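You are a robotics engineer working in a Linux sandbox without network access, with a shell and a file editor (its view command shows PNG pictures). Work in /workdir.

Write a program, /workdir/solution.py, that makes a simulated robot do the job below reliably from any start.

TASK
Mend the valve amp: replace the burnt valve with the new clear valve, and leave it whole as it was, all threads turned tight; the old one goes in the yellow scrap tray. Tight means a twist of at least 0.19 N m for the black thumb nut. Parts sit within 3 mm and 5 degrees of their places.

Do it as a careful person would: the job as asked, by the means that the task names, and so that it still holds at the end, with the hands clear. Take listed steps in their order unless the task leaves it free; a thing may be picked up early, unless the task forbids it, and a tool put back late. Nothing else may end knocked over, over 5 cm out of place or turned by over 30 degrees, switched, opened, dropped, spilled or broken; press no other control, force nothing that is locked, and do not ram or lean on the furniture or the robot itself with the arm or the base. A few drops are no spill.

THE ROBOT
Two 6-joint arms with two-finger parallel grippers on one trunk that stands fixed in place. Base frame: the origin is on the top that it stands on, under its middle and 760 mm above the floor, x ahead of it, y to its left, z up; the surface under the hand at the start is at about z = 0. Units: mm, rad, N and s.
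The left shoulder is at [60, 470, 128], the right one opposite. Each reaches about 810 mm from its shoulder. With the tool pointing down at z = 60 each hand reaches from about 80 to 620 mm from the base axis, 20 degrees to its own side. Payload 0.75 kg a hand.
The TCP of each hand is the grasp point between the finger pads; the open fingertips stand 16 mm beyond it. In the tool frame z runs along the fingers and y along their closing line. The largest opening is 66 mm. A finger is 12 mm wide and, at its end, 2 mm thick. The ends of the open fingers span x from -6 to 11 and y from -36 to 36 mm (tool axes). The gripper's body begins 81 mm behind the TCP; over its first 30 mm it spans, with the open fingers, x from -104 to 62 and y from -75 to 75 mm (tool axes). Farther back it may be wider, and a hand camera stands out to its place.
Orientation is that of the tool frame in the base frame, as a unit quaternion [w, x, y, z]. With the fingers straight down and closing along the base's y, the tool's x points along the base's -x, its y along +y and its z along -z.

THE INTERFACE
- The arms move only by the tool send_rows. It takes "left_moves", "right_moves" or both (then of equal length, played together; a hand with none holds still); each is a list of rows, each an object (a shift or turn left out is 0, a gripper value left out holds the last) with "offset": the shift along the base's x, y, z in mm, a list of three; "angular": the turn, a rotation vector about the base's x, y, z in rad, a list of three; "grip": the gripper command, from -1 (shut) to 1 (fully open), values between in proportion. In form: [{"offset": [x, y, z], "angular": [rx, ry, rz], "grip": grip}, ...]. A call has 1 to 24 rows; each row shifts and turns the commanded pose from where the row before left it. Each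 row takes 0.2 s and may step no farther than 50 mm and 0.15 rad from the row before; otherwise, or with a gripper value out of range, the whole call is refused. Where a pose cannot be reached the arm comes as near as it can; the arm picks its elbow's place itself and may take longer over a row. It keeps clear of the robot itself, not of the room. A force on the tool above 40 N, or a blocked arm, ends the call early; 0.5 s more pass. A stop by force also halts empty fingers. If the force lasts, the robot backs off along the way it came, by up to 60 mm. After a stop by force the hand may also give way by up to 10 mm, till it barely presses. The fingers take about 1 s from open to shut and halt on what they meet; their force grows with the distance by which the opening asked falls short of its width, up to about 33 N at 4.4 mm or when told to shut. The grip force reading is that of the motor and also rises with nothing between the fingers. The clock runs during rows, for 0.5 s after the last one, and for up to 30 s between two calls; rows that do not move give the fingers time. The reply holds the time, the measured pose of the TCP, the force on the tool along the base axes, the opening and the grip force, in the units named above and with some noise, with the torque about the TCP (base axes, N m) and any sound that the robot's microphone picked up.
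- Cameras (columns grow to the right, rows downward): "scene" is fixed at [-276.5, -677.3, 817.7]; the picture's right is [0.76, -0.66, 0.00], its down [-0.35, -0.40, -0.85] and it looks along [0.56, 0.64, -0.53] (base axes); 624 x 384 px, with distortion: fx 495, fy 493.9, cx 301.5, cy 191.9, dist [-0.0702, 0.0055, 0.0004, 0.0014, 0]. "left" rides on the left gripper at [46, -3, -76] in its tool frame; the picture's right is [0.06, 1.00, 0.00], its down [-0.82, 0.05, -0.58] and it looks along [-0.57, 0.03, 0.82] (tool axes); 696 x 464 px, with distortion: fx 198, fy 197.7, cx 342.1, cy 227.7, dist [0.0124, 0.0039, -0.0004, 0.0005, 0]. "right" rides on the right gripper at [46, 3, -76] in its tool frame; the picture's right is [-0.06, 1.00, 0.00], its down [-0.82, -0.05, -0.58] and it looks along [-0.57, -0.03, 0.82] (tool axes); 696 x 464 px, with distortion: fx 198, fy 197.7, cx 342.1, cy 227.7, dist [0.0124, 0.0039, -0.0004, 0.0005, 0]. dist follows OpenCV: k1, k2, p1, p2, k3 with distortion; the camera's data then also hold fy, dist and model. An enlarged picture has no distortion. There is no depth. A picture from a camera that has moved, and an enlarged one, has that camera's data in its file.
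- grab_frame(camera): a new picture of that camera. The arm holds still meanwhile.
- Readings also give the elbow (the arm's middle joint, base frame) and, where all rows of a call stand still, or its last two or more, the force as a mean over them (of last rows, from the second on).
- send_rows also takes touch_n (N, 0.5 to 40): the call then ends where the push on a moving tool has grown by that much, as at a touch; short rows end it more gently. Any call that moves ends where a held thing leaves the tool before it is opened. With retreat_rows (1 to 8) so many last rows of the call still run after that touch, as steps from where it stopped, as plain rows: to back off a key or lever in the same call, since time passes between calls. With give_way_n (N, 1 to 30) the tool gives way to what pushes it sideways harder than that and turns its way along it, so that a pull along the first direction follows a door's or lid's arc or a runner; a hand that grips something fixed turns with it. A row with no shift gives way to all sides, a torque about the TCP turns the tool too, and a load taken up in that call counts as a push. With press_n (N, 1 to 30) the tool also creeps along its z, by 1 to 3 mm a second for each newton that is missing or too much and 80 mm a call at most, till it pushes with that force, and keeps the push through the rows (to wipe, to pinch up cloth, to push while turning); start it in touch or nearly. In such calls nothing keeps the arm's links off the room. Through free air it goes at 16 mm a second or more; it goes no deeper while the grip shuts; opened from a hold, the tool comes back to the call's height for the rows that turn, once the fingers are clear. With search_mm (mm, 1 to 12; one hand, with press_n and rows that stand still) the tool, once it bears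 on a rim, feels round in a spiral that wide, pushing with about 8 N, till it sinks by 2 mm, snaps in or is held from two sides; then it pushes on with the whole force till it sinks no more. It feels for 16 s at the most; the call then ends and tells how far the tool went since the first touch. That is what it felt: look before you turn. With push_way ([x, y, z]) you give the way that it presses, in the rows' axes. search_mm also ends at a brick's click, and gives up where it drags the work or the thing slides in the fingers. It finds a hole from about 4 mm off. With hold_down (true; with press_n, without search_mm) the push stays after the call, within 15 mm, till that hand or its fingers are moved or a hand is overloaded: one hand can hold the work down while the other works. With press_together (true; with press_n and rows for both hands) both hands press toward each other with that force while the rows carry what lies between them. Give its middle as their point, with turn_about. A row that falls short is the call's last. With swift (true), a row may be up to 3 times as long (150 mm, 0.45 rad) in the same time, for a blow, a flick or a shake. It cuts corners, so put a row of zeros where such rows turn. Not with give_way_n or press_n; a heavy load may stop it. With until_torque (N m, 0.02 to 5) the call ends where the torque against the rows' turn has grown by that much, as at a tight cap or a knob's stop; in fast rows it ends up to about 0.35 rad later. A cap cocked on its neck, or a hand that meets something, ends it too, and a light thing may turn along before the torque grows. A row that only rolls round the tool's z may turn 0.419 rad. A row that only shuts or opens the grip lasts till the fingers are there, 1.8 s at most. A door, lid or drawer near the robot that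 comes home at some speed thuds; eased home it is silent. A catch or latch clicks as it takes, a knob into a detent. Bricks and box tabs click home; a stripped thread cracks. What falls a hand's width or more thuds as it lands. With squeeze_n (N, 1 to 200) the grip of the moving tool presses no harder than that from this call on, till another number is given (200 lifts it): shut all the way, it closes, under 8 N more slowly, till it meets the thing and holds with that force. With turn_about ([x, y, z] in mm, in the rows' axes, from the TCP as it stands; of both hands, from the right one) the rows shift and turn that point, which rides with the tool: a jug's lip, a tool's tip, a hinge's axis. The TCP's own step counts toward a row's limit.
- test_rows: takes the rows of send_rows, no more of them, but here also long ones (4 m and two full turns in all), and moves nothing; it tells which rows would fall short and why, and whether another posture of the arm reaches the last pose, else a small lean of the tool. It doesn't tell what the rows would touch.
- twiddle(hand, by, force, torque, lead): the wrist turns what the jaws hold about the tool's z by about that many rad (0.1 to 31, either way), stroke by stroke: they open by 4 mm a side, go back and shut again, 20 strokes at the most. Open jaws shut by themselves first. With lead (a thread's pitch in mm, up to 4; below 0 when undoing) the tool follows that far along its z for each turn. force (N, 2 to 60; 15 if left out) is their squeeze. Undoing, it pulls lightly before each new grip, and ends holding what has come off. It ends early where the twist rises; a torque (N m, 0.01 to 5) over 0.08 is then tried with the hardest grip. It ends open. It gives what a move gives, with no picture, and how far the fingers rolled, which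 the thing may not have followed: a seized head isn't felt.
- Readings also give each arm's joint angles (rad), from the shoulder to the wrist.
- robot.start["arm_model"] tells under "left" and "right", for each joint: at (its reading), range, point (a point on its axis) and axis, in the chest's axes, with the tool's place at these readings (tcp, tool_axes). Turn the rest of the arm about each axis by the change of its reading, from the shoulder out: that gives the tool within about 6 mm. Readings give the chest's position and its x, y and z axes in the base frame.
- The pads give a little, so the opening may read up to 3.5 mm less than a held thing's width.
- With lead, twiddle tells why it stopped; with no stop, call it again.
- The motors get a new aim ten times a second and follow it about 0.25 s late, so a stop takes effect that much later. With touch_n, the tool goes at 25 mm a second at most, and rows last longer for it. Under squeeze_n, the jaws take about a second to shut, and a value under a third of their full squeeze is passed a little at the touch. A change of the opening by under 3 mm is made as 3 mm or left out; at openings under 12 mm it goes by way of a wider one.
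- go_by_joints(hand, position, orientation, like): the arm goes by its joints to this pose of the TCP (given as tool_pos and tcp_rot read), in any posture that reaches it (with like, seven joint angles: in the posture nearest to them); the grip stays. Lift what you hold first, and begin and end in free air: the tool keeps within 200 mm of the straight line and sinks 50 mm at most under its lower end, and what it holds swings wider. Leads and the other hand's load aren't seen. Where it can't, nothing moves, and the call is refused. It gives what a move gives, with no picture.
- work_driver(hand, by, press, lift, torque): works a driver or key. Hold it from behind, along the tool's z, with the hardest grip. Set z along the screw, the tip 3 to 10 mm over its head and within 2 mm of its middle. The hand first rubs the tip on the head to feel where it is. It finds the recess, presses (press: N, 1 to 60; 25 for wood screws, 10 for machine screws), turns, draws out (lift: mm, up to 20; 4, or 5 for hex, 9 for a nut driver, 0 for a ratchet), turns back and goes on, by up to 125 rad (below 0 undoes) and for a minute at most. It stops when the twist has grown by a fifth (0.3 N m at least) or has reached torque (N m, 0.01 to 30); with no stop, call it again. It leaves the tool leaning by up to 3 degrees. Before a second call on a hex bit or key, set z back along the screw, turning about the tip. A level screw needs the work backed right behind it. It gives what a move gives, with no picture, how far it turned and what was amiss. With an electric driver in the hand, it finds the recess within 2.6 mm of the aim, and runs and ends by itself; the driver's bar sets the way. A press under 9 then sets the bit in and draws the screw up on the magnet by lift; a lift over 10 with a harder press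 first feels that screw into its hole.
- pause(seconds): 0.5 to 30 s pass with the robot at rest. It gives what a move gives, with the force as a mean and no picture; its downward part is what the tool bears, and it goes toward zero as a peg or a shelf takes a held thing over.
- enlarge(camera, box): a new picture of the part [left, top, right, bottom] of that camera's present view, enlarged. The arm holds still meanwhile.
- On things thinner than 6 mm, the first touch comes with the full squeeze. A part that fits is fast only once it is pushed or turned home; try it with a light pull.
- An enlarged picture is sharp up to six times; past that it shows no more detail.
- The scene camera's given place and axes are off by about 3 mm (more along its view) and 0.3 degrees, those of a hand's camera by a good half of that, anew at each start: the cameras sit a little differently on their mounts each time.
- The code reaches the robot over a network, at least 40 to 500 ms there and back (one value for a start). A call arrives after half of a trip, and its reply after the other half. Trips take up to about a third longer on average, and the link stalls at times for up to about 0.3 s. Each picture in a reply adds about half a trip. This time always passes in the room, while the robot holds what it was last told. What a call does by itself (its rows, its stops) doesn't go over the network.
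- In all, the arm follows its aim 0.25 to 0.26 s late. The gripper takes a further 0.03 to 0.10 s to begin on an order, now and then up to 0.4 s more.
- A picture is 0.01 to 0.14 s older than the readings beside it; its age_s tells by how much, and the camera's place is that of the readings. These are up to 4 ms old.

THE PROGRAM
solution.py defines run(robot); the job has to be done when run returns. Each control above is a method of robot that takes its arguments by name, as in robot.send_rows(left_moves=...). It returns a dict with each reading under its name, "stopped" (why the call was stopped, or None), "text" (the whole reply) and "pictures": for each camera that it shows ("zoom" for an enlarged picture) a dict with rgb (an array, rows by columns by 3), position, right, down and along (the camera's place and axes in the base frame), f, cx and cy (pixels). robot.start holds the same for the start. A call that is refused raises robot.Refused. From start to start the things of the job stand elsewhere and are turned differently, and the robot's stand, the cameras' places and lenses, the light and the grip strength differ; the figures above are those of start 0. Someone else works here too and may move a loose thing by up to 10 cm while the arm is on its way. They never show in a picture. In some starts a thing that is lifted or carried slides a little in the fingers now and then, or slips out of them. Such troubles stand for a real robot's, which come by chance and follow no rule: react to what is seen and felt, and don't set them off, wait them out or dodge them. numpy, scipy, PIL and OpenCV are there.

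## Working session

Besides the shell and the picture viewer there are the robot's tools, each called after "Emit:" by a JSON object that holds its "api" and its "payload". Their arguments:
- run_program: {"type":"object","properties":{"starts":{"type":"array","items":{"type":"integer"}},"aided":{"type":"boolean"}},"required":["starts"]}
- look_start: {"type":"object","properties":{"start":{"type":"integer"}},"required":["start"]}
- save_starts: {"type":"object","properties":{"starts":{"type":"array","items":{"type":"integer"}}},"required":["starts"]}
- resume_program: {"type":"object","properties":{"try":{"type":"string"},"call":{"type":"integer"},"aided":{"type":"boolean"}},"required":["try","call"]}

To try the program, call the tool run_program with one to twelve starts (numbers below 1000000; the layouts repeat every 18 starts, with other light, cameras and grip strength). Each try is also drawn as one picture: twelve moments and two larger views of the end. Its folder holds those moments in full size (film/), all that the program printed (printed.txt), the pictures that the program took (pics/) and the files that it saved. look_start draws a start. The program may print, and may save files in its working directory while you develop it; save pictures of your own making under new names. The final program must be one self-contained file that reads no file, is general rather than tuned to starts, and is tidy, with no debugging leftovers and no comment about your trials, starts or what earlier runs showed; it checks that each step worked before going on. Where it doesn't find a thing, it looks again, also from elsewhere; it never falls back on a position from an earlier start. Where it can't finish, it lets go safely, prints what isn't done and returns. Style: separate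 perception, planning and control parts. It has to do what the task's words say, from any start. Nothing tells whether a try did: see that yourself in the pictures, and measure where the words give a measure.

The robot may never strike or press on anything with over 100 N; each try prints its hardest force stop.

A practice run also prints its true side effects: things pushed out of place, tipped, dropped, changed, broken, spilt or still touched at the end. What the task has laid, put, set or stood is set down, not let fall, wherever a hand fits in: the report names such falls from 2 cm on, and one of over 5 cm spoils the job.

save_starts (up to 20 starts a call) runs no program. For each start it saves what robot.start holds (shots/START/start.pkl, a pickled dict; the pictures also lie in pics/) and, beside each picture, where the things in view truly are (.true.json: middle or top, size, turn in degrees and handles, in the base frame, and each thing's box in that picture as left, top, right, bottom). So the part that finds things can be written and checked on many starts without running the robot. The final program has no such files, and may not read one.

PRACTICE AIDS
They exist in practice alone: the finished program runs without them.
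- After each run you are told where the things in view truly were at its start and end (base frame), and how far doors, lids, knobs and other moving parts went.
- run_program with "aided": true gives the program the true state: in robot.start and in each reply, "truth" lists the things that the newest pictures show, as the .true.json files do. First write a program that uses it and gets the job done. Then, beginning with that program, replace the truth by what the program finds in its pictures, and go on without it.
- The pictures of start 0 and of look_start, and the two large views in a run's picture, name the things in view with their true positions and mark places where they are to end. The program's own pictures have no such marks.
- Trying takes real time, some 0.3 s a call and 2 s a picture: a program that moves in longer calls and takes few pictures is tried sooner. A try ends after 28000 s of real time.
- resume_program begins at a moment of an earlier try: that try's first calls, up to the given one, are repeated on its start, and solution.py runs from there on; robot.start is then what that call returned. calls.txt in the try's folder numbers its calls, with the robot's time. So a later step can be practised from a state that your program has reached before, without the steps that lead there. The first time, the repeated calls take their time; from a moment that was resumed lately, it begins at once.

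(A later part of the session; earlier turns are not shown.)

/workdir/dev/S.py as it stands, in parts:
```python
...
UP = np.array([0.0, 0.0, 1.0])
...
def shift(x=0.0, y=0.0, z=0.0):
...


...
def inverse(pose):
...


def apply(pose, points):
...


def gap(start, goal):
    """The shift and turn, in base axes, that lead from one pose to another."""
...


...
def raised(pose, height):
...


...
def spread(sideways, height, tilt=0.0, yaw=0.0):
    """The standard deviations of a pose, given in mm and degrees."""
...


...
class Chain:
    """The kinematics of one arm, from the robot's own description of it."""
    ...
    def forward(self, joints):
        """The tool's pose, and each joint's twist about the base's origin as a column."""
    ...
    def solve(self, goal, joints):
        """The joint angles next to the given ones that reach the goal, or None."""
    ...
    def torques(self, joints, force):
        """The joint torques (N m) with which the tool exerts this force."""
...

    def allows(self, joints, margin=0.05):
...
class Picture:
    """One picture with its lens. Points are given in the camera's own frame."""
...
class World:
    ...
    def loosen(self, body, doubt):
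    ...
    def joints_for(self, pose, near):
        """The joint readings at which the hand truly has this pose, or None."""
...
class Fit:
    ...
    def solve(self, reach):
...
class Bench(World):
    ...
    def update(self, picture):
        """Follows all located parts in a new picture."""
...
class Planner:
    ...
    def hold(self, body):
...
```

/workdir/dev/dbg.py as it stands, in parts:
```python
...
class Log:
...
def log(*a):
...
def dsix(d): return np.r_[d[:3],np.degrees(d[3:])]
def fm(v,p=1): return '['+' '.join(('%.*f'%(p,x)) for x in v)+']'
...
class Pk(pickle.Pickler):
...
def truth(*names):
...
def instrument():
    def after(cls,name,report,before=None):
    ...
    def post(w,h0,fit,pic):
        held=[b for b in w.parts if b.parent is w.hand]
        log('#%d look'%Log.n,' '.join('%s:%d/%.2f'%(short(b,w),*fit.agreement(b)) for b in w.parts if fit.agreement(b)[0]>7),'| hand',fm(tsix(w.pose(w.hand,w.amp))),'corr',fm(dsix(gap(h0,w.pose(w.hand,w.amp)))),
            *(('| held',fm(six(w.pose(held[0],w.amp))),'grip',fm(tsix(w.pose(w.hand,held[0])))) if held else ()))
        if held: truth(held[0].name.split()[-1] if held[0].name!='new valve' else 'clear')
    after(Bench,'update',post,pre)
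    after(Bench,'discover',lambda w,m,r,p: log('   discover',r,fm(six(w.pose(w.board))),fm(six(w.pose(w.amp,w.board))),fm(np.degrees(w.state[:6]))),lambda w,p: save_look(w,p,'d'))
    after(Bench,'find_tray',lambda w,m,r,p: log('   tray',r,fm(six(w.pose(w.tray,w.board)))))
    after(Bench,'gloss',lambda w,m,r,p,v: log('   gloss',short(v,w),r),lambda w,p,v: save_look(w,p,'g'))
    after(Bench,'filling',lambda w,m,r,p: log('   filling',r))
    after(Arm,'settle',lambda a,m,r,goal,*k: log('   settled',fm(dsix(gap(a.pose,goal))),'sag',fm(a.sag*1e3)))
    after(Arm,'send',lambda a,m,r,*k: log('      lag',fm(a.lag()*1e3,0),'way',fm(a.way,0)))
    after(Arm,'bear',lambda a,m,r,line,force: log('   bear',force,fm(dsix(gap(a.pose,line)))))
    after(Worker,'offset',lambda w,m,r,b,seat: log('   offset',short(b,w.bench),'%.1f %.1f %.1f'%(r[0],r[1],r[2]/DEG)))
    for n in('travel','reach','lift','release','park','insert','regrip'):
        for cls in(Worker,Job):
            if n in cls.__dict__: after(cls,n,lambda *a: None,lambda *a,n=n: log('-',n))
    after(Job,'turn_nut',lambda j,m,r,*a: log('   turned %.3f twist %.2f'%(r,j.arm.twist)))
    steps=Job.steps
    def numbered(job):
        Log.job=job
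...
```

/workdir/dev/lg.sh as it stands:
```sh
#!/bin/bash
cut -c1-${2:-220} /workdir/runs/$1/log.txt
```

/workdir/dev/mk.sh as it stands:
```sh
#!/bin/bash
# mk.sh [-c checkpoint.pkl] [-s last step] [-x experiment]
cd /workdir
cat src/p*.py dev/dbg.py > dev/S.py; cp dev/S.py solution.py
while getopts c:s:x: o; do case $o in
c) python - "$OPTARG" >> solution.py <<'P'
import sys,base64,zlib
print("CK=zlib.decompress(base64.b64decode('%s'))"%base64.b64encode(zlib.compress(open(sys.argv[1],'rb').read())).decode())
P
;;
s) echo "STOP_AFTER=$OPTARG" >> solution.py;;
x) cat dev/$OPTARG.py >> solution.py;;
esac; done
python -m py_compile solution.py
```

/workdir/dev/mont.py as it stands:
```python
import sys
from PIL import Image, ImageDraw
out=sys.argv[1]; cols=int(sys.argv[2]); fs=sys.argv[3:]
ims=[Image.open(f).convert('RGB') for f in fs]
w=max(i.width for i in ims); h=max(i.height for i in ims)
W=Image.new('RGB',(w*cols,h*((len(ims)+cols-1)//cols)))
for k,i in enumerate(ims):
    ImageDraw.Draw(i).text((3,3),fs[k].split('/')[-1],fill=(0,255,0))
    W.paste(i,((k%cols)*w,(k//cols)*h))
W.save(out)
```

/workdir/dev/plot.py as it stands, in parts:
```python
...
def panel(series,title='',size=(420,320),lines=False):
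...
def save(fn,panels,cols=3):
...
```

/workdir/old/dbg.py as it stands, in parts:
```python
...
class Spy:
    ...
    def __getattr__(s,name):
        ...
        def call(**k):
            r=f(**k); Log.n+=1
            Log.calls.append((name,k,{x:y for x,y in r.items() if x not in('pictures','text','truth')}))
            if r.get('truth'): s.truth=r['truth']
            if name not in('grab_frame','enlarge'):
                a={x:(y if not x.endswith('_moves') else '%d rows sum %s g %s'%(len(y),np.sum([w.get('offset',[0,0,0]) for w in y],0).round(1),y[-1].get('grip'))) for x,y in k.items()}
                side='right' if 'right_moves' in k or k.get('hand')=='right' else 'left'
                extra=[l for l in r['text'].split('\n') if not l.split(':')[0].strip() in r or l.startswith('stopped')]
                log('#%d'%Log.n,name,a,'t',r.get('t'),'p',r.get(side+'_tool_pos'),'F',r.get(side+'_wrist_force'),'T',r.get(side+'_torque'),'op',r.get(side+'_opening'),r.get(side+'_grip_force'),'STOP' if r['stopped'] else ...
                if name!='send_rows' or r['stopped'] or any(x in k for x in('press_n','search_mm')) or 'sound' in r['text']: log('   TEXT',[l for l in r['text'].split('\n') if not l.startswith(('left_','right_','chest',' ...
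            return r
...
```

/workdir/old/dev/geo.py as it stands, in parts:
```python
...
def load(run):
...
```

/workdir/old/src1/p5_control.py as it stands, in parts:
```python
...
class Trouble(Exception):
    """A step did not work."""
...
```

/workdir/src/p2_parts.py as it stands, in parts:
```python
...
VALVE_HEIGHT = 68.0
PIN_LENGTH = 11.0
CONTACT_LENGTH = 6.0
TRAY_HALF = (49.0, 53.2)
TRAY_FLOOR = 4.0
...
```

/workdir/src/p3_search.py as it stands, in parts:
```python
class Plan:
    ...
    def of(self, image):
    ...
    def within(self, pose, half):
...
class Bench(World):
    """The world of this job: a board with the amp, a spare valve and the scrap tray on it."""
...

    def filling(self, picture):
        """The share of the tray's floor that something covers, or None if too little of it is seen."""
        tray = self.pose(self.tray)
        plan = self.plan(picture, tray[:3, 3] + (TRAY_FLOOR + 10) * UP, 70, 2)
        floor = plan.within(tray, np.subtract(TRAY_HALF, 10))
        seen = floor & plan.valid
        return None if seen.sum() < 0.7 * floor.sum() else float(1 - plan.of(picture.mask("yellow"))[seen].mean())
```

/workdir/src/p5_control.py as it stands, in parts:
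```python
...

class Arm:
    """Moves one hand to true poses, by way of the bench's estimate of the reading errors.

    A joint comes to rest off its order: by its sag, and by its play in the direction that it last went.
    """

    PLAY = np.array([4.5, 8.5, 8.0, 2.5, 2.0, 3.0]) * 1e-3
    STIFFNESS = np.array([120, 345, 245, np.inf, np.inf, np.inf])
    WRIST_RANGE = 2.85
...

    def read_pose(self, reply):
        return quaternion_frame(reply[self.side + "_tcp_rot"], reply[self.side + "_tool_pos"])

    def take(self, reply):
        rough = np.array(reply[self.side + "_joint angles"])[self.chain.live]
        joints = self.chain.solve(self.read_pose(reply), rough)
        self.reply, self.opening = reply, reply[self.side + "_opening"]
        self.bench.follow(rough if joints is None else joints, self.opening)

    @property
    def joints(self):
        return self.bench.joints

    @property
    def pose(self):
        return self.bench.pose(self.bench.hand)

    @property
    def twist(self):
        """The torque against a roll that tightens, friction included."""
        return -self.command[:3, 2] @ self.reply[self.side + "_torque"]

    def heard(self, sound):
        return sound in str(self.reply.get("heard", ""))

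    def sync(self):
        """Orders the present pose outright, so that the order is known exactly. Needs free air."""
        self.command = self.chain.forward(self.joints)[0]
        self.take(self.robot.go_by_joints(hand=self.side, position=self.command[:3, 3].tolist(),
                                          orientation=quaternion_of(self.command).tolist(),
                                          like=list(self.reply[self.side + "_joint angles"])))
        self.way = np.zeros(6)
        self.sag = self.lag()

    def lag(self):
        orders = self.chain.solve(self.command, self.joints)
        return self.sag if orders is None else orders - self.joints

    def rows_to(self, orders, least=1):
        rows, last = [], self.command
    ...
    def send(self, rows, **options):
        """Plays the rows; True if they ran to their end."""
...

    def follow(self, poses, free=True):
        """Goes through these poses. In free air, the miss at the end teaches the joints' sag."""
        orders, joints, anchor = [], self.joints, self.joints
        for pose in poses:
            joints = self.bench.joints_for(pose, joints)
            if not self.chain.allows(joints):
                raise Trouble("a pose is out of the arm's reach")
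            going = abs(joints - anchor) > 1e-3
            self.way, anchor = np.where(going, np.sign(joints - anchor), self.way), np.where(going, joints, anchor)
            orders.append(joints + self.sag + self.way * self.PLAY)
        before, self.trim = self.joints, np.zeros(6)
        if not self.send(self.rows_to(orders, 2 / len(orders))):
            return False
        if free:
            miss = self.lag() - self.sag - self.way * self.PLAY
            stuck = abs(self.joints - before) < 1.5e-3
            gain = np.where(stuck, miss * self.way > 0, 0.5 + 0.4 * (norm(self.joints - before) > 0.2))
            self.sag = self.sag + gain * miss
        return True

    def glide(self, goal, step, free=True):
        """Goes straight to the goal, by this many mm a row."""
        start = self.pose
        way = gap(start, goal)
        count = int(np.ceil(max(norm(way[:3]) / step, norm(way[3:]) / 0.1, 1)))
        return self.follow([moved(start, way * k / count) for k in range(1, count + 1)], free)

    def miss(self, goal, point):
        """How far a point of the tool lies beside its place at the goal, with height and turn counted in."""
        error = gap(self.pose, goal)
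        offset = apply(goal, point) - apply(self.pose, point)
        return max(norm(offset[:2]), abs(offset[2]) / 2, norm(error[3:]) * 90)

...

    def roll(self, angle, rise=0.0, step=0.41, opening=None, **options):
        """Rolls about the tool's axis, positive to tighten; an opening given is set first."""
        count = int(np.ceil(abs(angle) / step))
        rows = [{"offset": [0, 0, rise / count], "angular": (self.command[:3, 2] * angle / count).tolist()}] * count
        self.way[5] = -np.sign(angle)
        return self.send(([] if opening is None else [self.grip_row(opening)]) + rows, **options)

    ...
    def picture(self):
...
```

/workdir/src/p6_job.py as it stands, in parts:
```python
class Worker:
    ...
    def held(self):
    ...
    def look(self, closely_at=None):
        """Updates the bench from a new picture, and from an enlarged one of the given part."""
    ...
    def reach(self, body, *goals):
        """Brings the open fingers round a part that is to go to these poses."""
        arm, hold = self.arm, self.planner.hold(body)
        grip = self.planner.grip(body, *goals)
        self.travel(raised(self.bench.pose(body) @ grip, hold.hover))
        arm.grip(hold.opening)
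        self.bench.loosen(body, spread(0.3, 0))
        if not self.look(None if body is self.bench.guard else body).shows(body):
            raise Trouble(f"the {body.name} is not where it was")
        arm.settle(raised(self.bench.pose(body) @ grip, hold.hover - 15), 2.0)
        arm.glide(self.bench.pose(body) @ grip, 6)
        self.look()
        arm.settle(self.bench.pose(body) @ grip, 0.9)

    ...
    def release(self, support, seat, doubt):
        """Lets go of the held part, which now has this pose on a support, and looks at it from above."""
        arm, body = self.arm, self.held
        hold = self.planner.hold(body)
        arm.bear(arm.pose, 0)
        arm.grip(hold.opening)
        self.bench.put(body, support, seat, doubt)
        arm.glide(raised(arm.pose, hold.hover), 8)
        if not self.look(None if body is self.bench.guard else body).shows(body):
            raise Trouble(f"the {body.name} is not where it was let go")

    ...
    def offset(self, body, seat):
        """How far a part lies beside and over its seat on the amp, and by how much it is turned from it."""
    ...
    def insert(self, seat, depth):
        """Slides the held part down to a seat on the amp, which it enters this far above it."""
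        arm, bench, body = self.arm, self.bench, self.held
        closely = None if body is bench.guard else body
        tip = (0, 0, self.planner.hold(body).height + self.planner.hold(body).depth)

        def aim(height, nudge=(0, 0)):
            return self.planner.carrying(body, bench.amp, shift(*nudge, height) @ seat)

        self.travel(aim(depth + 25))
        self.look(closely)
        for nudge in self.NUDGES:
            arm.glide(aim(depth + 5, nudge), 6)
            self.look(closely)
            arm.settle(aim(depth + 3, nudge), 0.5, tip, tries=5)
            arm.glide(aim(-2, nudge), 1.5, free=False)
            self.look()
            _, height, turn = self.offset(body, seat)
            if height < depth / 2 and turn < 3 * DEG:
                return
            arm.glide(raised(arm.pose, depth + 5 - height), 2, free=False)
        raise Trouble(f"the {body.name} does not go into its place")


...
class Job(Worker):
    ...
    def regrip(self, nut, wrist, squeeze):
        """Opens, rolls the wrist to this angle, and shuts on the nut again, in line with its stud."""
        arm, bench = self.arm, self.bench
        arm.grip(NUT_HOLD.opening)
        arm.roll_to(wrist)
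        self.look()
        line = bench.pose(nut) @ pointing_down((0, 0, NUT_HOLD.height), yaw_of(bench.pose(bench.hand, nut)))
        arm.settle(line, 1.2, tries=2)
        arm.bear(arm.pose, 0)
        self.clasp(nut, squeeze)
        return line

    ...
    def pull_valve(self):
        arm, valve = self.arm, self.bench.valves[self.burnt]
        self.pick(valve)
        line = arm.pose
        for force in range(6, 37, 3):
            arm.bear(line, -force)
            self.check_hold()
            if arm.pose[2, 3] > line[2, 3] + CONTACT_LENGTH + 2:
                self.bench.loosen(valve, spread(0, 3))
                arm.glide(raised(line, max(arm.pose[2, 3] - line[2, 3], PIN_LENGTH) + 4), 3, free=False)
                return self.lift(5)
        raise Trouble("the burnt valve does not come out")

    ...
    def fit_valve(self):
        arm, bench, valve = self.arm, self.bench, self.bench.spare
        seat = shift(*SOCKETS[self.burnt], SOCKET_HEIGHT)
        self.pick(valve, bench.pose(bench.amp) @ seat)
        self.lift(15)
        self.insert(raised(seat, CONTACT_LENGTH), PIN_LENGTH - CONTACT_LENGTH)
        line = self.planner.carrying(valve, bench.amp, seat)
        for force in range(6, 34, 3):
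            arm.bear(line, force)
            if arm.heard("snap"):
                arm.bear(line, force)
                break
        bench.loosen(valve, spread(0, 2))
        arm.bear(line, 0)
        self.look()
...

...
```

View /tmp/a.png

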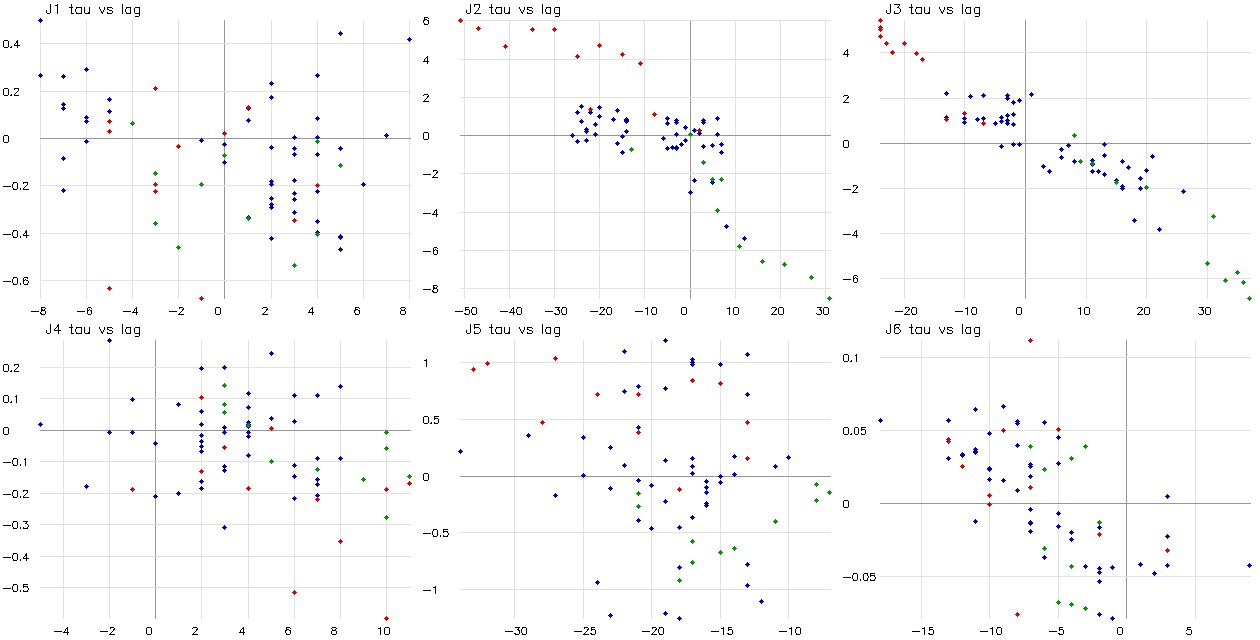

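```bash
cd /workdir/dev && ls ../runs/*/id.pkl && cat > t3.py <<'E'
from S import *
import glob,plot
q0,D,cd=pickle.load(open(glob.glob('../runs/*/id.pkl')[0],'rb')); c=Chain.__new__(Chain); c.__dict__.update(cd)
cmd=np.array([d[1] for d in D])*1e3; q=np.array([d[2] for d in D])*1e3; W=np.array([d[4] for d in D])
pose,tw=c.forward(q0); tw[:3]+=np.cross(tw[3:].T,pose[:3,3]).T; tau=W[:,:3]@tw[:3]/1000+W[:,3:]@tw[3:]
P=[plot.panel([(cmd[:58,j],q[:58,j]),(cmd[58:,j],q[58:,j])][:1],'J%d q vs cmd'%(j+1),lines=True) for j in(0,1,2)]
P+=[plot.panel([(cmd[:58,j]-q[:58,j],tau[:58,j]),(cmd[58:,j]-q[58:,j],tau[58:,j])],'J%d tau vs lag'%(j+1)) for j in(0,1,2)]
P+=[plot.panel([(np.diff(cmd[57:,j])[0::2],(cmd-q)[58::2,j]),(np.diff(cmd[57:,j])[0::2],(cmd-q)[59::2,j])],'J%d lag vs step'%(j+1)) for j in(0,1,2)]
plot.save('/tmp/a.png',P)
E
python t3.py
```

```text
../runs/010_start0/id.pkl
../runs/010_start7/id.pkl
```

View /tmp/a.png

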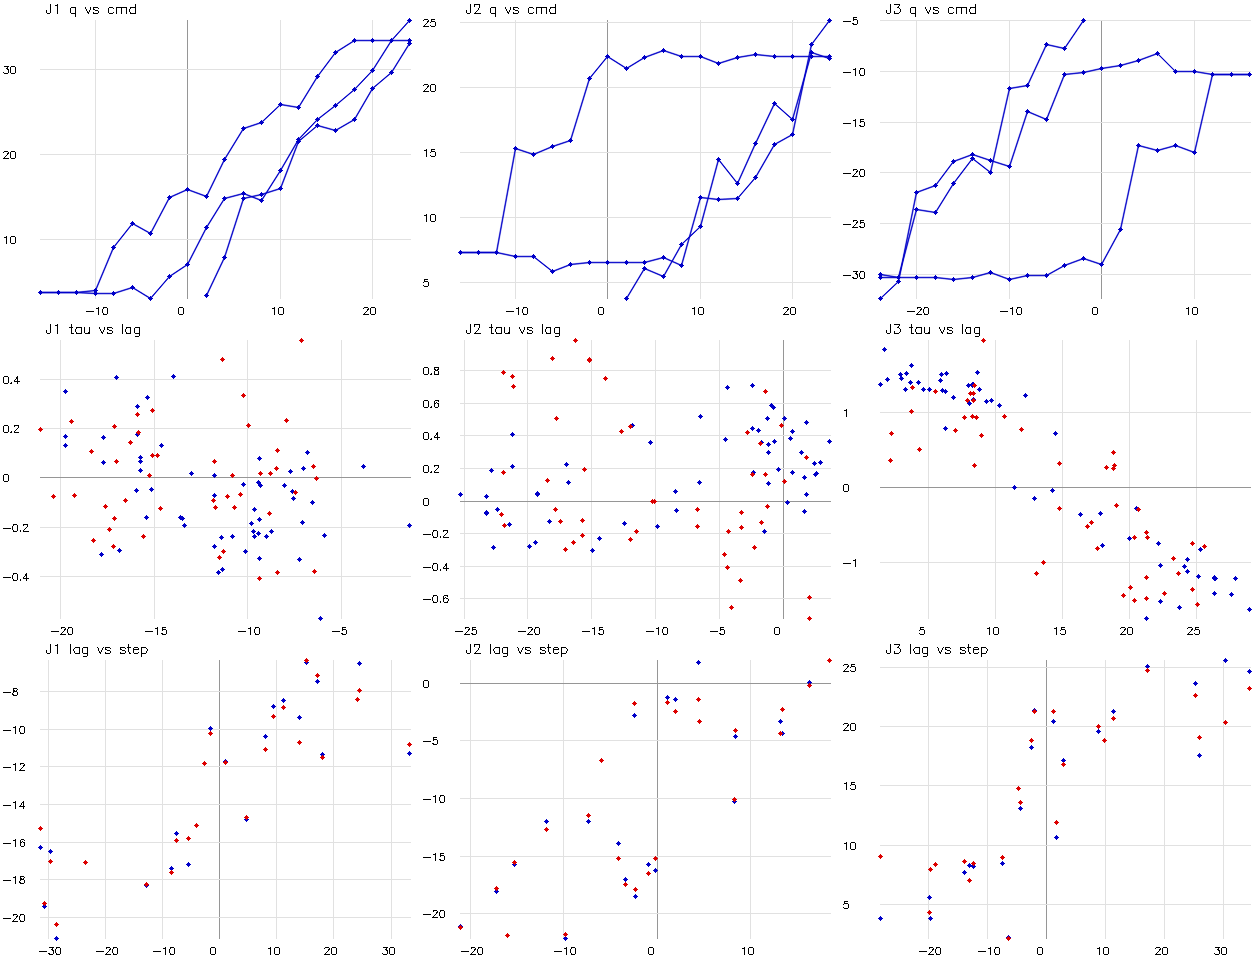

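```bash
cd /workdir && bash old/lg.sh 018_start0 2>/dev/null | head -1; sed -e "s/send_rows {'left_moves': //; s/ rows sum / r /; s/ g None//; s/'//g; s/   TRUTH {name: /   T /; s/, foot_top_z.*//; s/  */ /g" runs/018_start0/log.txt | cut -c1-190 | head -50; grep -l "pop" runs/*/log.txt
```

```text
#320 7 r [ 4.5 0.8 -17.1]} t 715.4 p [237.5, 116.1, 134.0] F [-0.5, 0.5, 7.3] T [0.28, 0.09, -0.04] op 27.4 33.5 
#321 2 r [-0. -0.7 -3. ]} t 716.5 p [237.7, 115.9, 131.9] F [-2.2, 2.4, 8.6] T [0.29, 0.13, 0.03] op 27.4 32.4 
 bear err [-0.19 -0.36 -6.71 0. -0.17 0.23]
#322 2 r [-0.3 -0.5 -3. ]} t 717.7 p [239.3, 114.4, 130.6] F [-0.3, 1.2, 14.2] T [0.33, 0.17, -0.03] op 27.4 33.2 
 bear err [-1.73 1.22 -5.48 0.65 0.42 0.01]
#323 2 r [-2.3 1.6 -3. ]} t 718.9 p [239.2, 114.8, 130.5] F [1.0, -1.3, 13.7] T [0.15, 0.02, 0.0] op 27.4 32.8 
 bear err [-1.62 0.83 -5.38 0.95 0.53 -0.12]
#324 2 r [-2.1 1.1 -3. ]} t 720.0 p [239.2, 114.8, 130.4] F [1.9, -2.9, 14.6] T [-0.04, -0.09, -0.08] op 27.4 33.4 
 bear err [-1.62 0.83 -5.28 0.95 0.53 -0.12]
#325 2 r [-2.1 1.1 -3. ]} t 721.2 p [238.9, 114.9, 129.8] F [2.4, -1.2, 15.7] T [-0.25, -0.2, -0.05] op 27.4 33.2 
 bear err [-1.34 0.76 -4.72 0.76 0.62 -0.59]
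#326 2 r [-1.7 1. -3. ]} t 722.4 p [238.8, 114.9, 129.4] F [1.8, -1.0, 17.9] T [-0.14, -0.31, 0.02] op 27.4 32.9 
 bear err [-1.25 0.76 -4.32 0.75 0.61 -0.22]
#327 2 r [-1.6 1. -3. ]} t 723.6 p [237.7, 115.7, 125.3] F [3.2, -2.9, 16.1] T [-0.11, -0.21, 0.03] op 27.4 32.8 {heard: snap}
 bear err [-0.2 -0.06 -0.22 -0.19 0.14 -0.22]
#328 2 r [-0.3 -0.1 -3. ]} t 724.8 p [237.7, 115.7, 125.3] F [2.7, -1.0, 20.9] T [0.05, -0.16, 0.02] op 27.4 33.3 
 bear err [-0.2 -0.06 -0.22 -0.19 0.14 -0.22]
#329 2 r [-0.3 -0.1 -3. ]} t 726.0 p [237.7, 115.7, 125.2] F [3.1, -2.4, 25.7] T [0.2, -0.08, 0.1] op 27.4 32.7 
 bear err [-0.2 -0.06 -0.12 -0.19 0.14 -0.11]
#330 2 r [-0.3 -0.1 -3. ]} t 727.1 p [237.8, 115.7, 125.1] F [3.4, -1.5, 32.1] T [0.35, -0.11, 0.12] op 27.4 33.3 
 bear err [-0.24 -0.11 0.06 0.42 -0.16 0.31]
#331 look {board: 19/0.95, amp: 106/0.82, guard: 1/0.00, valve1: 82/0.84, valve2: 48/0.60, tray: 12/1.00} hand [240.75 116.44 124.8 0.24 0.56 -45.14] corr [-0.09 0.04 0.1 0.04 -0.01 0.02]
rel [-24.98 -36.18 62.54 -0.38 0.15 -0.1 ] [ -0.23 -0.16 50.05 68.55 165.83 0.78]
 T red valve amp, centre: [258.0, 150.0, 88.0], yaw: -90.0, tilt: 0
 T clear valve, centre: [240.0, 186.0, 103.0], yaw: -90.0, tilt: 0
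 T clear valve, centre: [240.0, 114.0, 103.0], yaw: -88.0, tilt: 0
#332 2 r [-0.2 -0.2 4. ]} t 729.0 p [237.8, 115.7, 125.1] F [3.1, -1.7, 25.6] T [0.08, -0.24, 0.07] op 27.4 33.0 
 bear err [-0.15 -0.16 -0.02 0.38 -0.15 0.28]
#333 2 r [-0.2 -0.2 4. ]} t 730.2 p [237.7, 115.7, 125.2] F [3.0, -1.3, 18.0] T [-0.37, -0.08, -0.17] op 27.4 33.0 
 bear err [-0.09 -0.16 -0.13 -0.06 -0.33 0.01]
#334 2 r [-0.1 -0.2 4. ]} t 731.4 p [237.7, 115.7, 125.1] F [3.7, -2.2, 14.5] T [-0.34, 0.07, -0.16] op 27.4 33.1 
 bear err [-0.1 -0.16 -0.03 -0.21 -0.39 0. ]
#335 2 r [-0.1 -0.2 4. ]} t 732.6 p [237.4, 115.7, 125.2] F [4.4, -5.0, 11.6] T [-0.48, 0.01, -0.14] op 27.4 33.0 
 bear err [ 0.16 -0.13 -0.17 -0.51 -0.25 -0.26]
#336 2 r [ 0.2 -0.2 4. ]} t 733.7 p [237.0, 115.7, 125.5] F [4.2, -5.0, 7.5] T [-0.34, -0.05, 0.03] op 27.4 33.2 
 bear err [ 0.53 -0.09 -0.52 -0.67 -0.05 -0.37]
#337 2 r [ 0.7 -0.1 4. ]} t 734.9 p [236.8, 115.9, 125.6] F [5.4, -7.4, 4.7] T [-0.42, -0.24, 0.05] op 27.4 33.0 
 bear err [ 0.72 -0.3 -0.61 -0.71 -0.16 -0.26]
#338 2 r [ 0.9 -0.4 4. ]} t 736.1 p [236.6, 116.1, 125.7] F [5.8, -7.6, 1.5] T [-0.27, -0.27, 0.14] op 27.4 32.9 
 bear err [ 0.91 -0.5 -0.71 -0.72 -0.16 0.1 ]
#339 2 r [ 1.2 -0.7 4. ]} t 737.3 p [235.8, 117.1, 126.1] F [3.7, -4.4, -3.6] T [-0.36, -0.28, 0.04] op 27.4 33.2 
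 bear err [ 1.67 -1.55 -1.07 -1.02 -0.55 0.34]
#340 2 r [ 2.2 -2. 4. ]} t 738.5 p [235.8, 117.2, 126.2] F [2.9, -3.1, -3.5] T [-0.22, -0.22, 0.08] op 27.4 32.7 
 bear err [ 1.67 -1.67 -1.14 -0.97 -0.71 0.59]
#341 2 r [ 2.2 -2.2 4. ]} t 739.6 p [235.8, 117.2, 126.2] F [1.6, -2.9, -5.2] T [-0.1, -0.04, -0.11] op 27.4 32.5 
 bear err [ 1.67 -1.68 -1.12 -1.01 -0.81 0.33]
 T clear valve, centre: [240.0, 186.0, 103.0], yaw: -90.0, tilt: 0
 T clear valve, centre: [238.0, 115.0, 103.0], yaw: -88.0, tilt: 3
#342 2 r [ 2.2 -2.2 -4. ]} t 740.8 p [236.1, 116.9, 126.3] F [0.0, -1.6, -0.3] T [0.34, 0.19, -0.03] op 27.4 33.1 
 bear err [ 1.37 -1.35 -1.25 -0.91 -0.6 -0.03]
runs/014_start0/log.txt
runs/022_start0/log.txt
```

```bash
cd /workdir/runs/022_start0 && ls L* | tr '\n' ' ' | cut -c1-600; python ../../dev/mont.py /tmp/a.png 2 L209.png L203.png L174g.png L175g.png
```

```text
L153.pkl L153.png L156.pkl L156.png L161.pkl L161.png L165.pkl L165.png L171.pkl L171.png L173.pkl L173.png L174g.pkl L174g.png L175g.pkl L175g.png L180.pkl L180.png L181.pkl L181.png L184.pkl L184.png L201.pkl L201.png L203.pkl L203.png L209.pkl L209.png L212.pkl L212.png L213.pkl L213.png L216.pkl L216.png L222.pkl L222.png L224.pkl L224.png L225.pkl L225.png L227.pkl L227.png L228.pkl L228.png L234.pkl L234.png L237.pkl L237.png L238.pkl L238.png L245.pkl L245.png L248.pkl L248.png L249.pkl L249.png L254.pkl L254.png L257.pkl L257.png L258.pkl L258.png L265.pkl L265.png L268.pkl L268.png L2
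```

View /tmp/a.png

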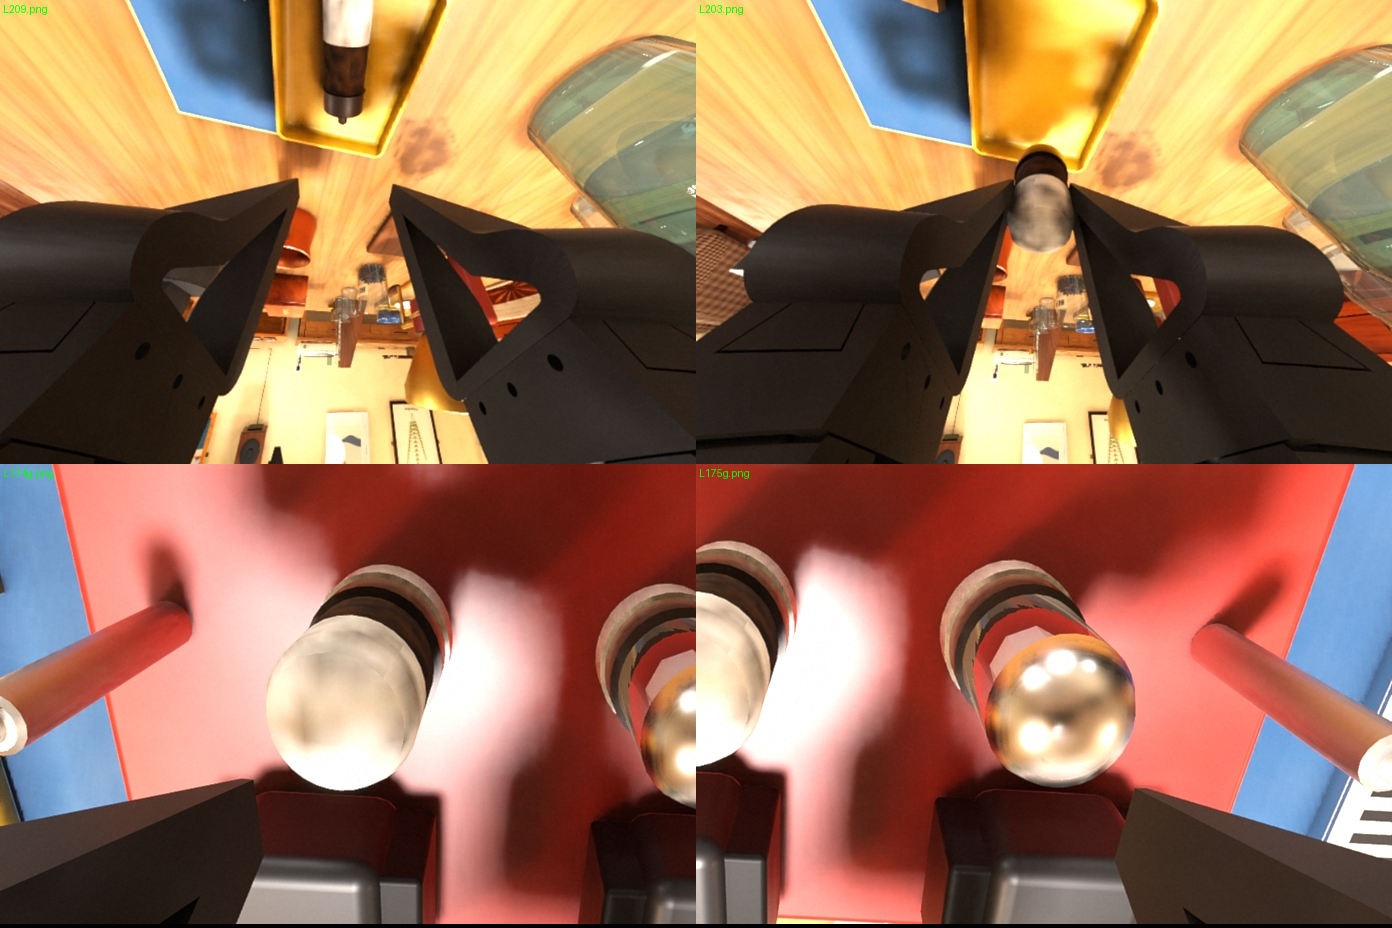

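```bash
cd /workdir && python - <<'E'
p='src/p5_control.py'; s=open(p).read()
old=s[s.index('class Arm:'):s.index('    def read_pose')]
new='''class Friction:
    """Learns how far each joint comes to rest off its order: its sag, plus its play in the way that it last went."""

    PLAY = np.array([4.5, 11.0, 9.0, 2.5, 2.5, 3.0]) * 1e-3
    SCATTER = np.array([2.0, 3.0, 3.0, 1.5, 1.5, 1.5]) * 1e-3
    CHANGE = np.array([0.005, 0.04, 0.03, 0.005, 0.02, 0.005])

    def __init__(self):
        self.state = np.column_stack([np.zeros(6), self.PLAY])
        self.cov = np.array([np.diag([0.015, 0.3 * play]) ** 2 for play in self.PLAY])

    def lag(self, way):
        return self.state[:, 0] + way * self.state[:, 1]

    def learn(self, lag, way, distance):
        for joint, (state, cov) in enumerate(zip(self.state, self.cov)):
            cov += np.diag([7e-4 + self.CHANGE[joint] * distance, self.PLAY[joint] * (0.02 + 0.2 * distance)]) ** 2
            if way[joint]:
                row = np.array([1, way[joint]])
                gain = cov @ row / (row @ cov @ row + self.SCATTER[joint] ** 2)
                state += gain * (lag[joint] - row @ state)
                cov -= np.outer(gain, row @ cov)


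class Arm:
    """Moves one hand to true poses, by way of the bench's estimate of the reading errors.

    The big joints stick and slip, so the last millimetres are made sideways by the wrist alone,
    and up and down by the shoulder alone.
    """

    SHOULDER, WRIST = [1], [3, 4, 5]
    STIFFNESS = np.array([120, 250, 260, np.inf, np.inf, np.inf])
    WRIST_RANGE = 2.85
    CAMERA_SHIFT = shift(-2.8)

    def __init__(self, robot, side):
        self.robot, self.side, self.chain = robot, side, Chain(robot.start, side)
        self.command = self.read_pose(robot.start)
        mount = inverse(self.command) @ Picture(robot.start["pictures"][side]).pose
        self.bench = Bench(self.chain, self.CAMERA_SHIFT @ mount)
        self.friction, self.trim = Friction(), np.zeros(6)
        self.take(robot.start)

'''
s=s.replace(old,new)
s=s.replace('''        self.way = np.zeros(6)
        self.sag = self.lag()

    def lag(self):
        orders = self.chain.solve(self.command, self.joints)
        return self.sag if orders is None else orders - self.joints
''','''
    def lag(self):
        orders = self.chain.solve(self.command, self.joints)
        return None if orders is None else orders - self.joints
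''')
old=s[s.index('    def follow(self'):s.index('    def glide(self')]
new='''    def drive(self, path, free=True):
        """Goes through these joint readings. In free air, the miss at the end teaches the joints' friction."""
        before, anchor, way, orders = self.joints, self.joints, np.zeros(6), []
        for joints in path:
            if not self.chain.allows(joints):
                raise Trouble("a pose is out of the arm's reach")
            going = abs(joints - anchor) > 8e-4
            way, anchor = np.where(going, np.sign(joints - anchor), way), np.where(going, joints, anchor)
            orders.append(joints + self.friction.lag(way))
        self.trim = np.zeros(6)
        if not self.send(self.rows_to(orders, 2 / len(orders))):
            return False
        if free and self.lag() is not None:
            self.friction.learn(self.lag(), way, norm((self.joints - before)[:3]))
        return True

    def follow(self, poses, free=True):
        path = [self.joints]
        for pose in poses:
            path.append(self.bench.joints_for(pose, path[-1]))
            if path[-1] is None:
                raise Trouble("a pose is out of the arm's reach")
        return self.drive(path[1:], free)

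'''
s=s.replace(old,new)
old=s[s.index('    def miss(self'):s.index('    def roll(self')]
new='''    def fine_steps(self, goal, tip):
        """The turns of shoulder and of wrist that bring a tool point to its place, and how far each moves it."""
        pose, twists = self.chain.forward(self.joints)
        twists[:3] += np.cross(twists[3:].T, apply(pose, tip)).T
        task, used = twists[[0, 1, 2, 5]] * np.c_[[1, 1, 1, 60]], self.SHOULDER + self.WRIST
        joints = self.bench.joints_for(goal, self.joints)
        if joints is None:
            raise Trouble("a pose is out of the arm's reach")
        step = np.zeros(6)
        step[used] = np.linalg.solve(task[:, used], task @ (joints - self.joints))
        shoulder = step * np.isin(range(6), self.SHOULDER)
        return shoulder, norm(task @ shoulder), step - shoulder, norm(task @ (step - shoulder))

    def settle(self, goal, tolerance, tip=(0, 0, 0), above=0.0):
        """Brings a tool point to its place at the goal, or so far above it that the shoulder alone takes it there."""
        shoulder, _, _, _ = self.fine_steps(goal, tip)
        lift = self.fine_steps(raised(goal, above), tip)[0] - shoulder
        for _ in range(3):
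            shoulder, _, wrist, _ = self.fine_steps(goal, tip)
            rest = self.bench.joints_for(goal, self.joints) - self.joints - shoulder - wrist
            if norm(rest[[0, 2]]) < 0.009:
                break
            self.drive([self.joints + shoulder + wrist + rest + lift])
        for _ in range(5):
            shoulder, _, wrist, beside = self.fine_steps(goal, tip)
            high = abs(self.pose[2, 3] - goal[2, 3] - above) > 1 + above / 5
            if beside < tolerance and not high:
                break
            self.drive([self.joints + wrist + high * (shoulder + lift)])

    def sink(self, depth):
        """Lowers the hand slowly by the shoulder alone."""
        shoulder = self.fine_steps(raised(self.pose, -depth), (0, 0, 0))[0]
        return self.drive([self.joints + shoulder * share for share in np.linspace(0, 1, 2 + int(depth / 1.5))[1:]], False)

    def bear(self, line, force):
        """Pushes down with this force (pulls up with a negative one) while keeping to the line of a pose."""
        joints = self.bench.joints_for(raised(line, self.pose[2, 3] - line[2, 3]), self.joints)
        if joints is None:
            raise Trouble("a pose is out of the arm's reach")
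        self.trim = (self.trim + 0.8 * (joints - self.joints)) if force else np.zeros(6)
        give = self.chain.torques(joints, -force * UP) / self.STIFFNESS
        return self.send(self.rows_to([joints + self.friction.lag(0) + self.trim + give], 2))

    def relax(self):
        """Takes all push off the hand where it is."""
        return self.bear(self.pose, 0)

'''
s=s.replace(old,new)
s=s.replace("        self.way[5] = -np.sign(angle)\n","")
open(p,'w').write(s)

p='src/p6_job.py'; s=open(p).read()
s=s.replace('''        arm.settle(raised(self.bench.pose(body) @ grip, hold.hover - 15), 2.0)
        arm.glide(self.bench.pose(body) @ grip, 6)
        self.look()
        arm.settle(self.bench.pose(body) @ grip, 0.9)''','''        arm.glide(raised(self.bench.pose(body) @ grip, hold.hover - 17), 8)
        arm.glide(self.bench.pose(body) @ grip, 6)
        self.look()
        arm.settle(self.bench.pose(body) @ grip, 0.7)''')
s=s.replace("arm.bear(arm.pose, 0)","arm.relax()")
s=s.replace('''            arm.glide(aim(depth + 5, nudge), 6)
            self.look(closely)
            arm.settle(aim(depth + 3, nudge), 0.5, tip, tries=5)
            arm.glide(aim(-2, nudge), 1.5, free=False)
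            self.look()
''','''            arm.glide(aim(depth + 6, nudge), 6)
            self.look(closely)
            arm.settle(aim(depth, nudge), 0.35, tip, above=4)
            arm.sink(self.offset(body, seat)[1] - depth + 5)
            if depth > 5 and self.offset(body, seat)[1] < depth - 2:
                arm.glide(aim(-2), 1.5, free=False)
            self.look()
''')
s=s.replace("arm.glide(raised(arm.pose, depth + 5 - height), 2, free=False)","arm.glide(raised(arm.pose, depth + 12 - height), 3, free=False)")
s=s.replace("arm.settle(line, 1.2, tries=2)","arm.settle(line, 0.9)")
s=s.replace('''        for force in range(6, 37, 3):
            arm.bear(line, -force)''','''        for force in range(8, 65, 4):
            arm.bear(line, -force)''')
s=s.replace("self.bench.loosen(valve, spread(0, 3))","self.bench.loosen(valve, spread(3, 3, 5))")
s=s.replace('''        for force in range(6, 34, 3):
            arm.bear(line, force)
            if arm.heard("snap"):
                arm.bear(line, force)
                break''','''        for force in range(12, 65, 4):
            if not arm.bear(line, force) or arm.push > 33:
                break
            if arm.heard("snap"):
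                arm.bear(line, force - 4)
                break''')
open(p,'w').write(s)
p='src/p5_control.py'; s=open(p).read()
s=s.replace('''    def heard(self''','''    @property
    def push(self):
        return self.reply[self.side + "_wrist_force"][2]

    def heard(self''')
open(p,'w').write(s)
p='src/p2_parts.py'; s=open(p).read()
s=s.replace("PIN_LENGTH = 11.0\nCONTACT_LENGTH = 6.0","PIN_LENGTH = 11.5\nCONTACT_LENGTH = 8.5")
open(p,'w').write(s)
p='src/p3_search.py'; s=open(p).read()
old=s[s.index('    def filling('):]
new='''    def filling(self, picture):
        """The share of the tray's floor that something dark covers."""
        tray = self.pose(self.tray)
        plan = self.plan(picture, tray[:3, 3] + (TRAY_FLOOR + 12) * UP, 70, 2)
        light = plan.of(picture.rgb.max(-1))[plan.within(tray, np.subtract(TRAY_HALF, 8)) & plan.valid]
        return float(np.mean(light < 0.35 * np.percentile(light, 70))) if len(light) else 0.0
'''
s=s.replace(old,new); open(p,'w').write(s)
p='dev/dbg.py'; s=open(p).read()
s=s.replace("""lambda a,m,r,goal,*k: log('   settled',fm(dsix(gap(a.pose,goal))),'sag',fm(a.sag*1e3)))""","""lambda a,m,r,goal,tol,tip=(0,0,0),*k: log('   settled',fm(dsix(gap(a.pose,goal))),'beside %.2f'%a.fine_steps(goal,tip)[3],'sag',fm(a.friction.state[:,0]*1e3,0),'play',fm(a.friction.state[:,1]*1e3,0)))""")
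s=s.replace("""    after(Arm,'send',lambda a,m,r,*k: log('      lag',fm(a.lag()*1e3,0),'way',fm(a.way,0)))\n""","""    after(Arm,'send',lambda a,m,r,*k: log('      lag',fm(a.lag()*1e3,0)))\n""")
s=s.replace("if held: truth(held[0].name.split()[-1] if held[0].name!='new valve' else 'clear')","""if held:
            p=w.pose(held[0])[:3,3]; c=[t for t in (Log.truth or []) if held[0].name.split()[-1] in t['name'] and 'centre' in t and 'amp' not in t['name']]
            if c: t=min(c,key=lambda t: norm(np.array(t['centre'][:2])-p[:2])); log('   T',t['name'],t['centre'],t['yaw'],t['tilt'])""")
open(p,'w').write(s)
E
cat > dev/lg.sh <<'E'
#!/bin/bash
# lg.sh RUN [width]
awk '/^      lag/{printf " |%s", substr($0,10); next} /^   (bear|turned|T )/{printf " /%s", $0; next} {printf "\n%s", $0}' /workdir/runs/$1/log.txt | sed 's/  */ /g' | cut -c1-${2:-220}
E
bash dev/mk.sh && grep -n "def fine_steps" -A42 src/p5_control.py | head -5
```

```text
143:    def fine_steps(self, goal, tip):
144-        """The turns of shoulder and of wrist that bring a tool point to its place, and how far each moves it."""
145-        pose, twists = self.chain.forward(self.joints)
146-        twists[:3] += np.cross(twists[3:].T, apply(pose, tip)).T
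147-        task, used = twists[[0, 1, 2, 5]] * np.c_[[1, 1, 1, 60]], self.SHOULDER + self.WRIST
```

Emit:
{"api": "run_program", "payload": {"starts": [0], "aided": true}}

```text
start 0: the program ran to its end; ended at 285 s after 175 calls; force stops 0; side effects: amp guard is still touched; picture: runs/023_start0/film.png
truly, at the start (base frame, mm): red valve amp middle [258.0, 150.0, 88.0], turned -90.0 degrees; steel valve guard middle [240.0, 150.0, 146.0], turned -90.0 degrees; clear valve middle [240.0, 186.0, 103.0], turned -90.0 degrees; clear valve middle [220.0, -35.0, 54.0], turned -90.0 degrees; black thumb nut middle [240.0, 242.0, 158.0], turned -90.0 degrees; black thumb nut middle [240.0, 58.0, 158.0], turned -90.0 degrees; burnt valve middle [240.0, 114.0, 103.0], turned -90.0 degrees; amp scrap top [309.0, -82.0, 15.0], turned -90.0 degrees; music box lid middle [268.0, -630.0, 80.0], turned to -0.0 degrees (shut 0.0, open 100.0); coffee mill crank middle [490.0, -383.0, 101.0], turned to 0.0 degrees (shut 0.0, open 360.0); valve amp leaflet middle [464.0, 356.0, 133.0], turned -90.0 degrees; coffee bean jar middle [470.0, -470.0, 50.0], turned -90.0 degrees; music box crank middle [280.0, -657.0, 40.0], turned to 0.0 degrees (shut 0.0, open 360.0); music box middle [270.0, -630.0, 38.0], turned -90.0 degrees; coffee pot middle [270.0, -263.0, 45.0], turned 90.0 degrees; tea glass middle [450.0, -620.0, 43.0], turned 90.0 degrees
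truly, at the end (base frame, mm): red valve amp middle [258.0, 150.0, 88.0], turned -90.0 degrees; steel valve guard middle [237.0, 154.0, 175.0], turned -90.0 degrees; clear valve middle [240.0, 186.0, 103.0], turned -90.0 degrees; clear valve middle [220.0, -35.0, 54.0], turned -90.0 degrees; black thumb nut middle [291.0, 400.0, 17.0], turned 160.0 degrees; black thumb nut middle [234.0, 416.0, 17.0], turned -90.0 degrees; burnt valve middle [240.0, 114.0, 103.0], turned -90.0 degrees; amp scrap top [309.0, -82.0, 15.0], turned -90.0 degrees; repair work board middle [265.0, 150.0, 13.0], turned -90.0 degrees; music box lid middle [268.0, -630.0, 80.0], turned to -0.0 degrees (shut 0.0, open 100.0); yellow scrap tray middle [309.0, -82.0, 22.0], turned -90.0 degrees; coffee mill crank middle [490.0, -383.0, 101.0], turned to 0.0 degrees (shut 0.0, open 360.0); valve amp leaflet middle [464.0, 356.0, 133.0], turned -90.0 degrees; coffee bean jar middle [470.0, -470.0, 50.0], turned -90.0 degrees; music box crank middle [280.0, -657.0, 40.0], turned to 0.0 degrees (shut 0.0, open 360.0); music box middle [270.0, -630.0, 38.0], turned -90.0 degrees
truly, parts that move: music box lid turns from 0 (shut) to 100 (open) degrees: -0 at the start, -0 to -0 on the way, -0 at the end; coffee mill crank turns from 0 (shut) to 360 (open) degrees: 0 at the start, 0 to 0 on the way, 0 at the end; music box crank turns from 0 (shut) to 360 (open) degrees: 0 at the start, 0 to 0 on the way, 0 at the end; soda stand head slides from 0 (shut) to 150 (open) mm: 0 at the start, 0 to 0 on the way, 0 at the end; soda siphon stand gas button slides from 0 (shut) to 6 (open) mm: -0 at the start, -0 to -0 on the way, -0 at the end
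Stopped: there is no free place for the guard. Not done: take off the guard; tell which valve is burnt; pull the burnt valve; lay the burnt valve in the scrap tray; plug in the new valve; put the guard back; screw the first thumb nut tight; screw the second thumb nut tight; take the hand away.
```

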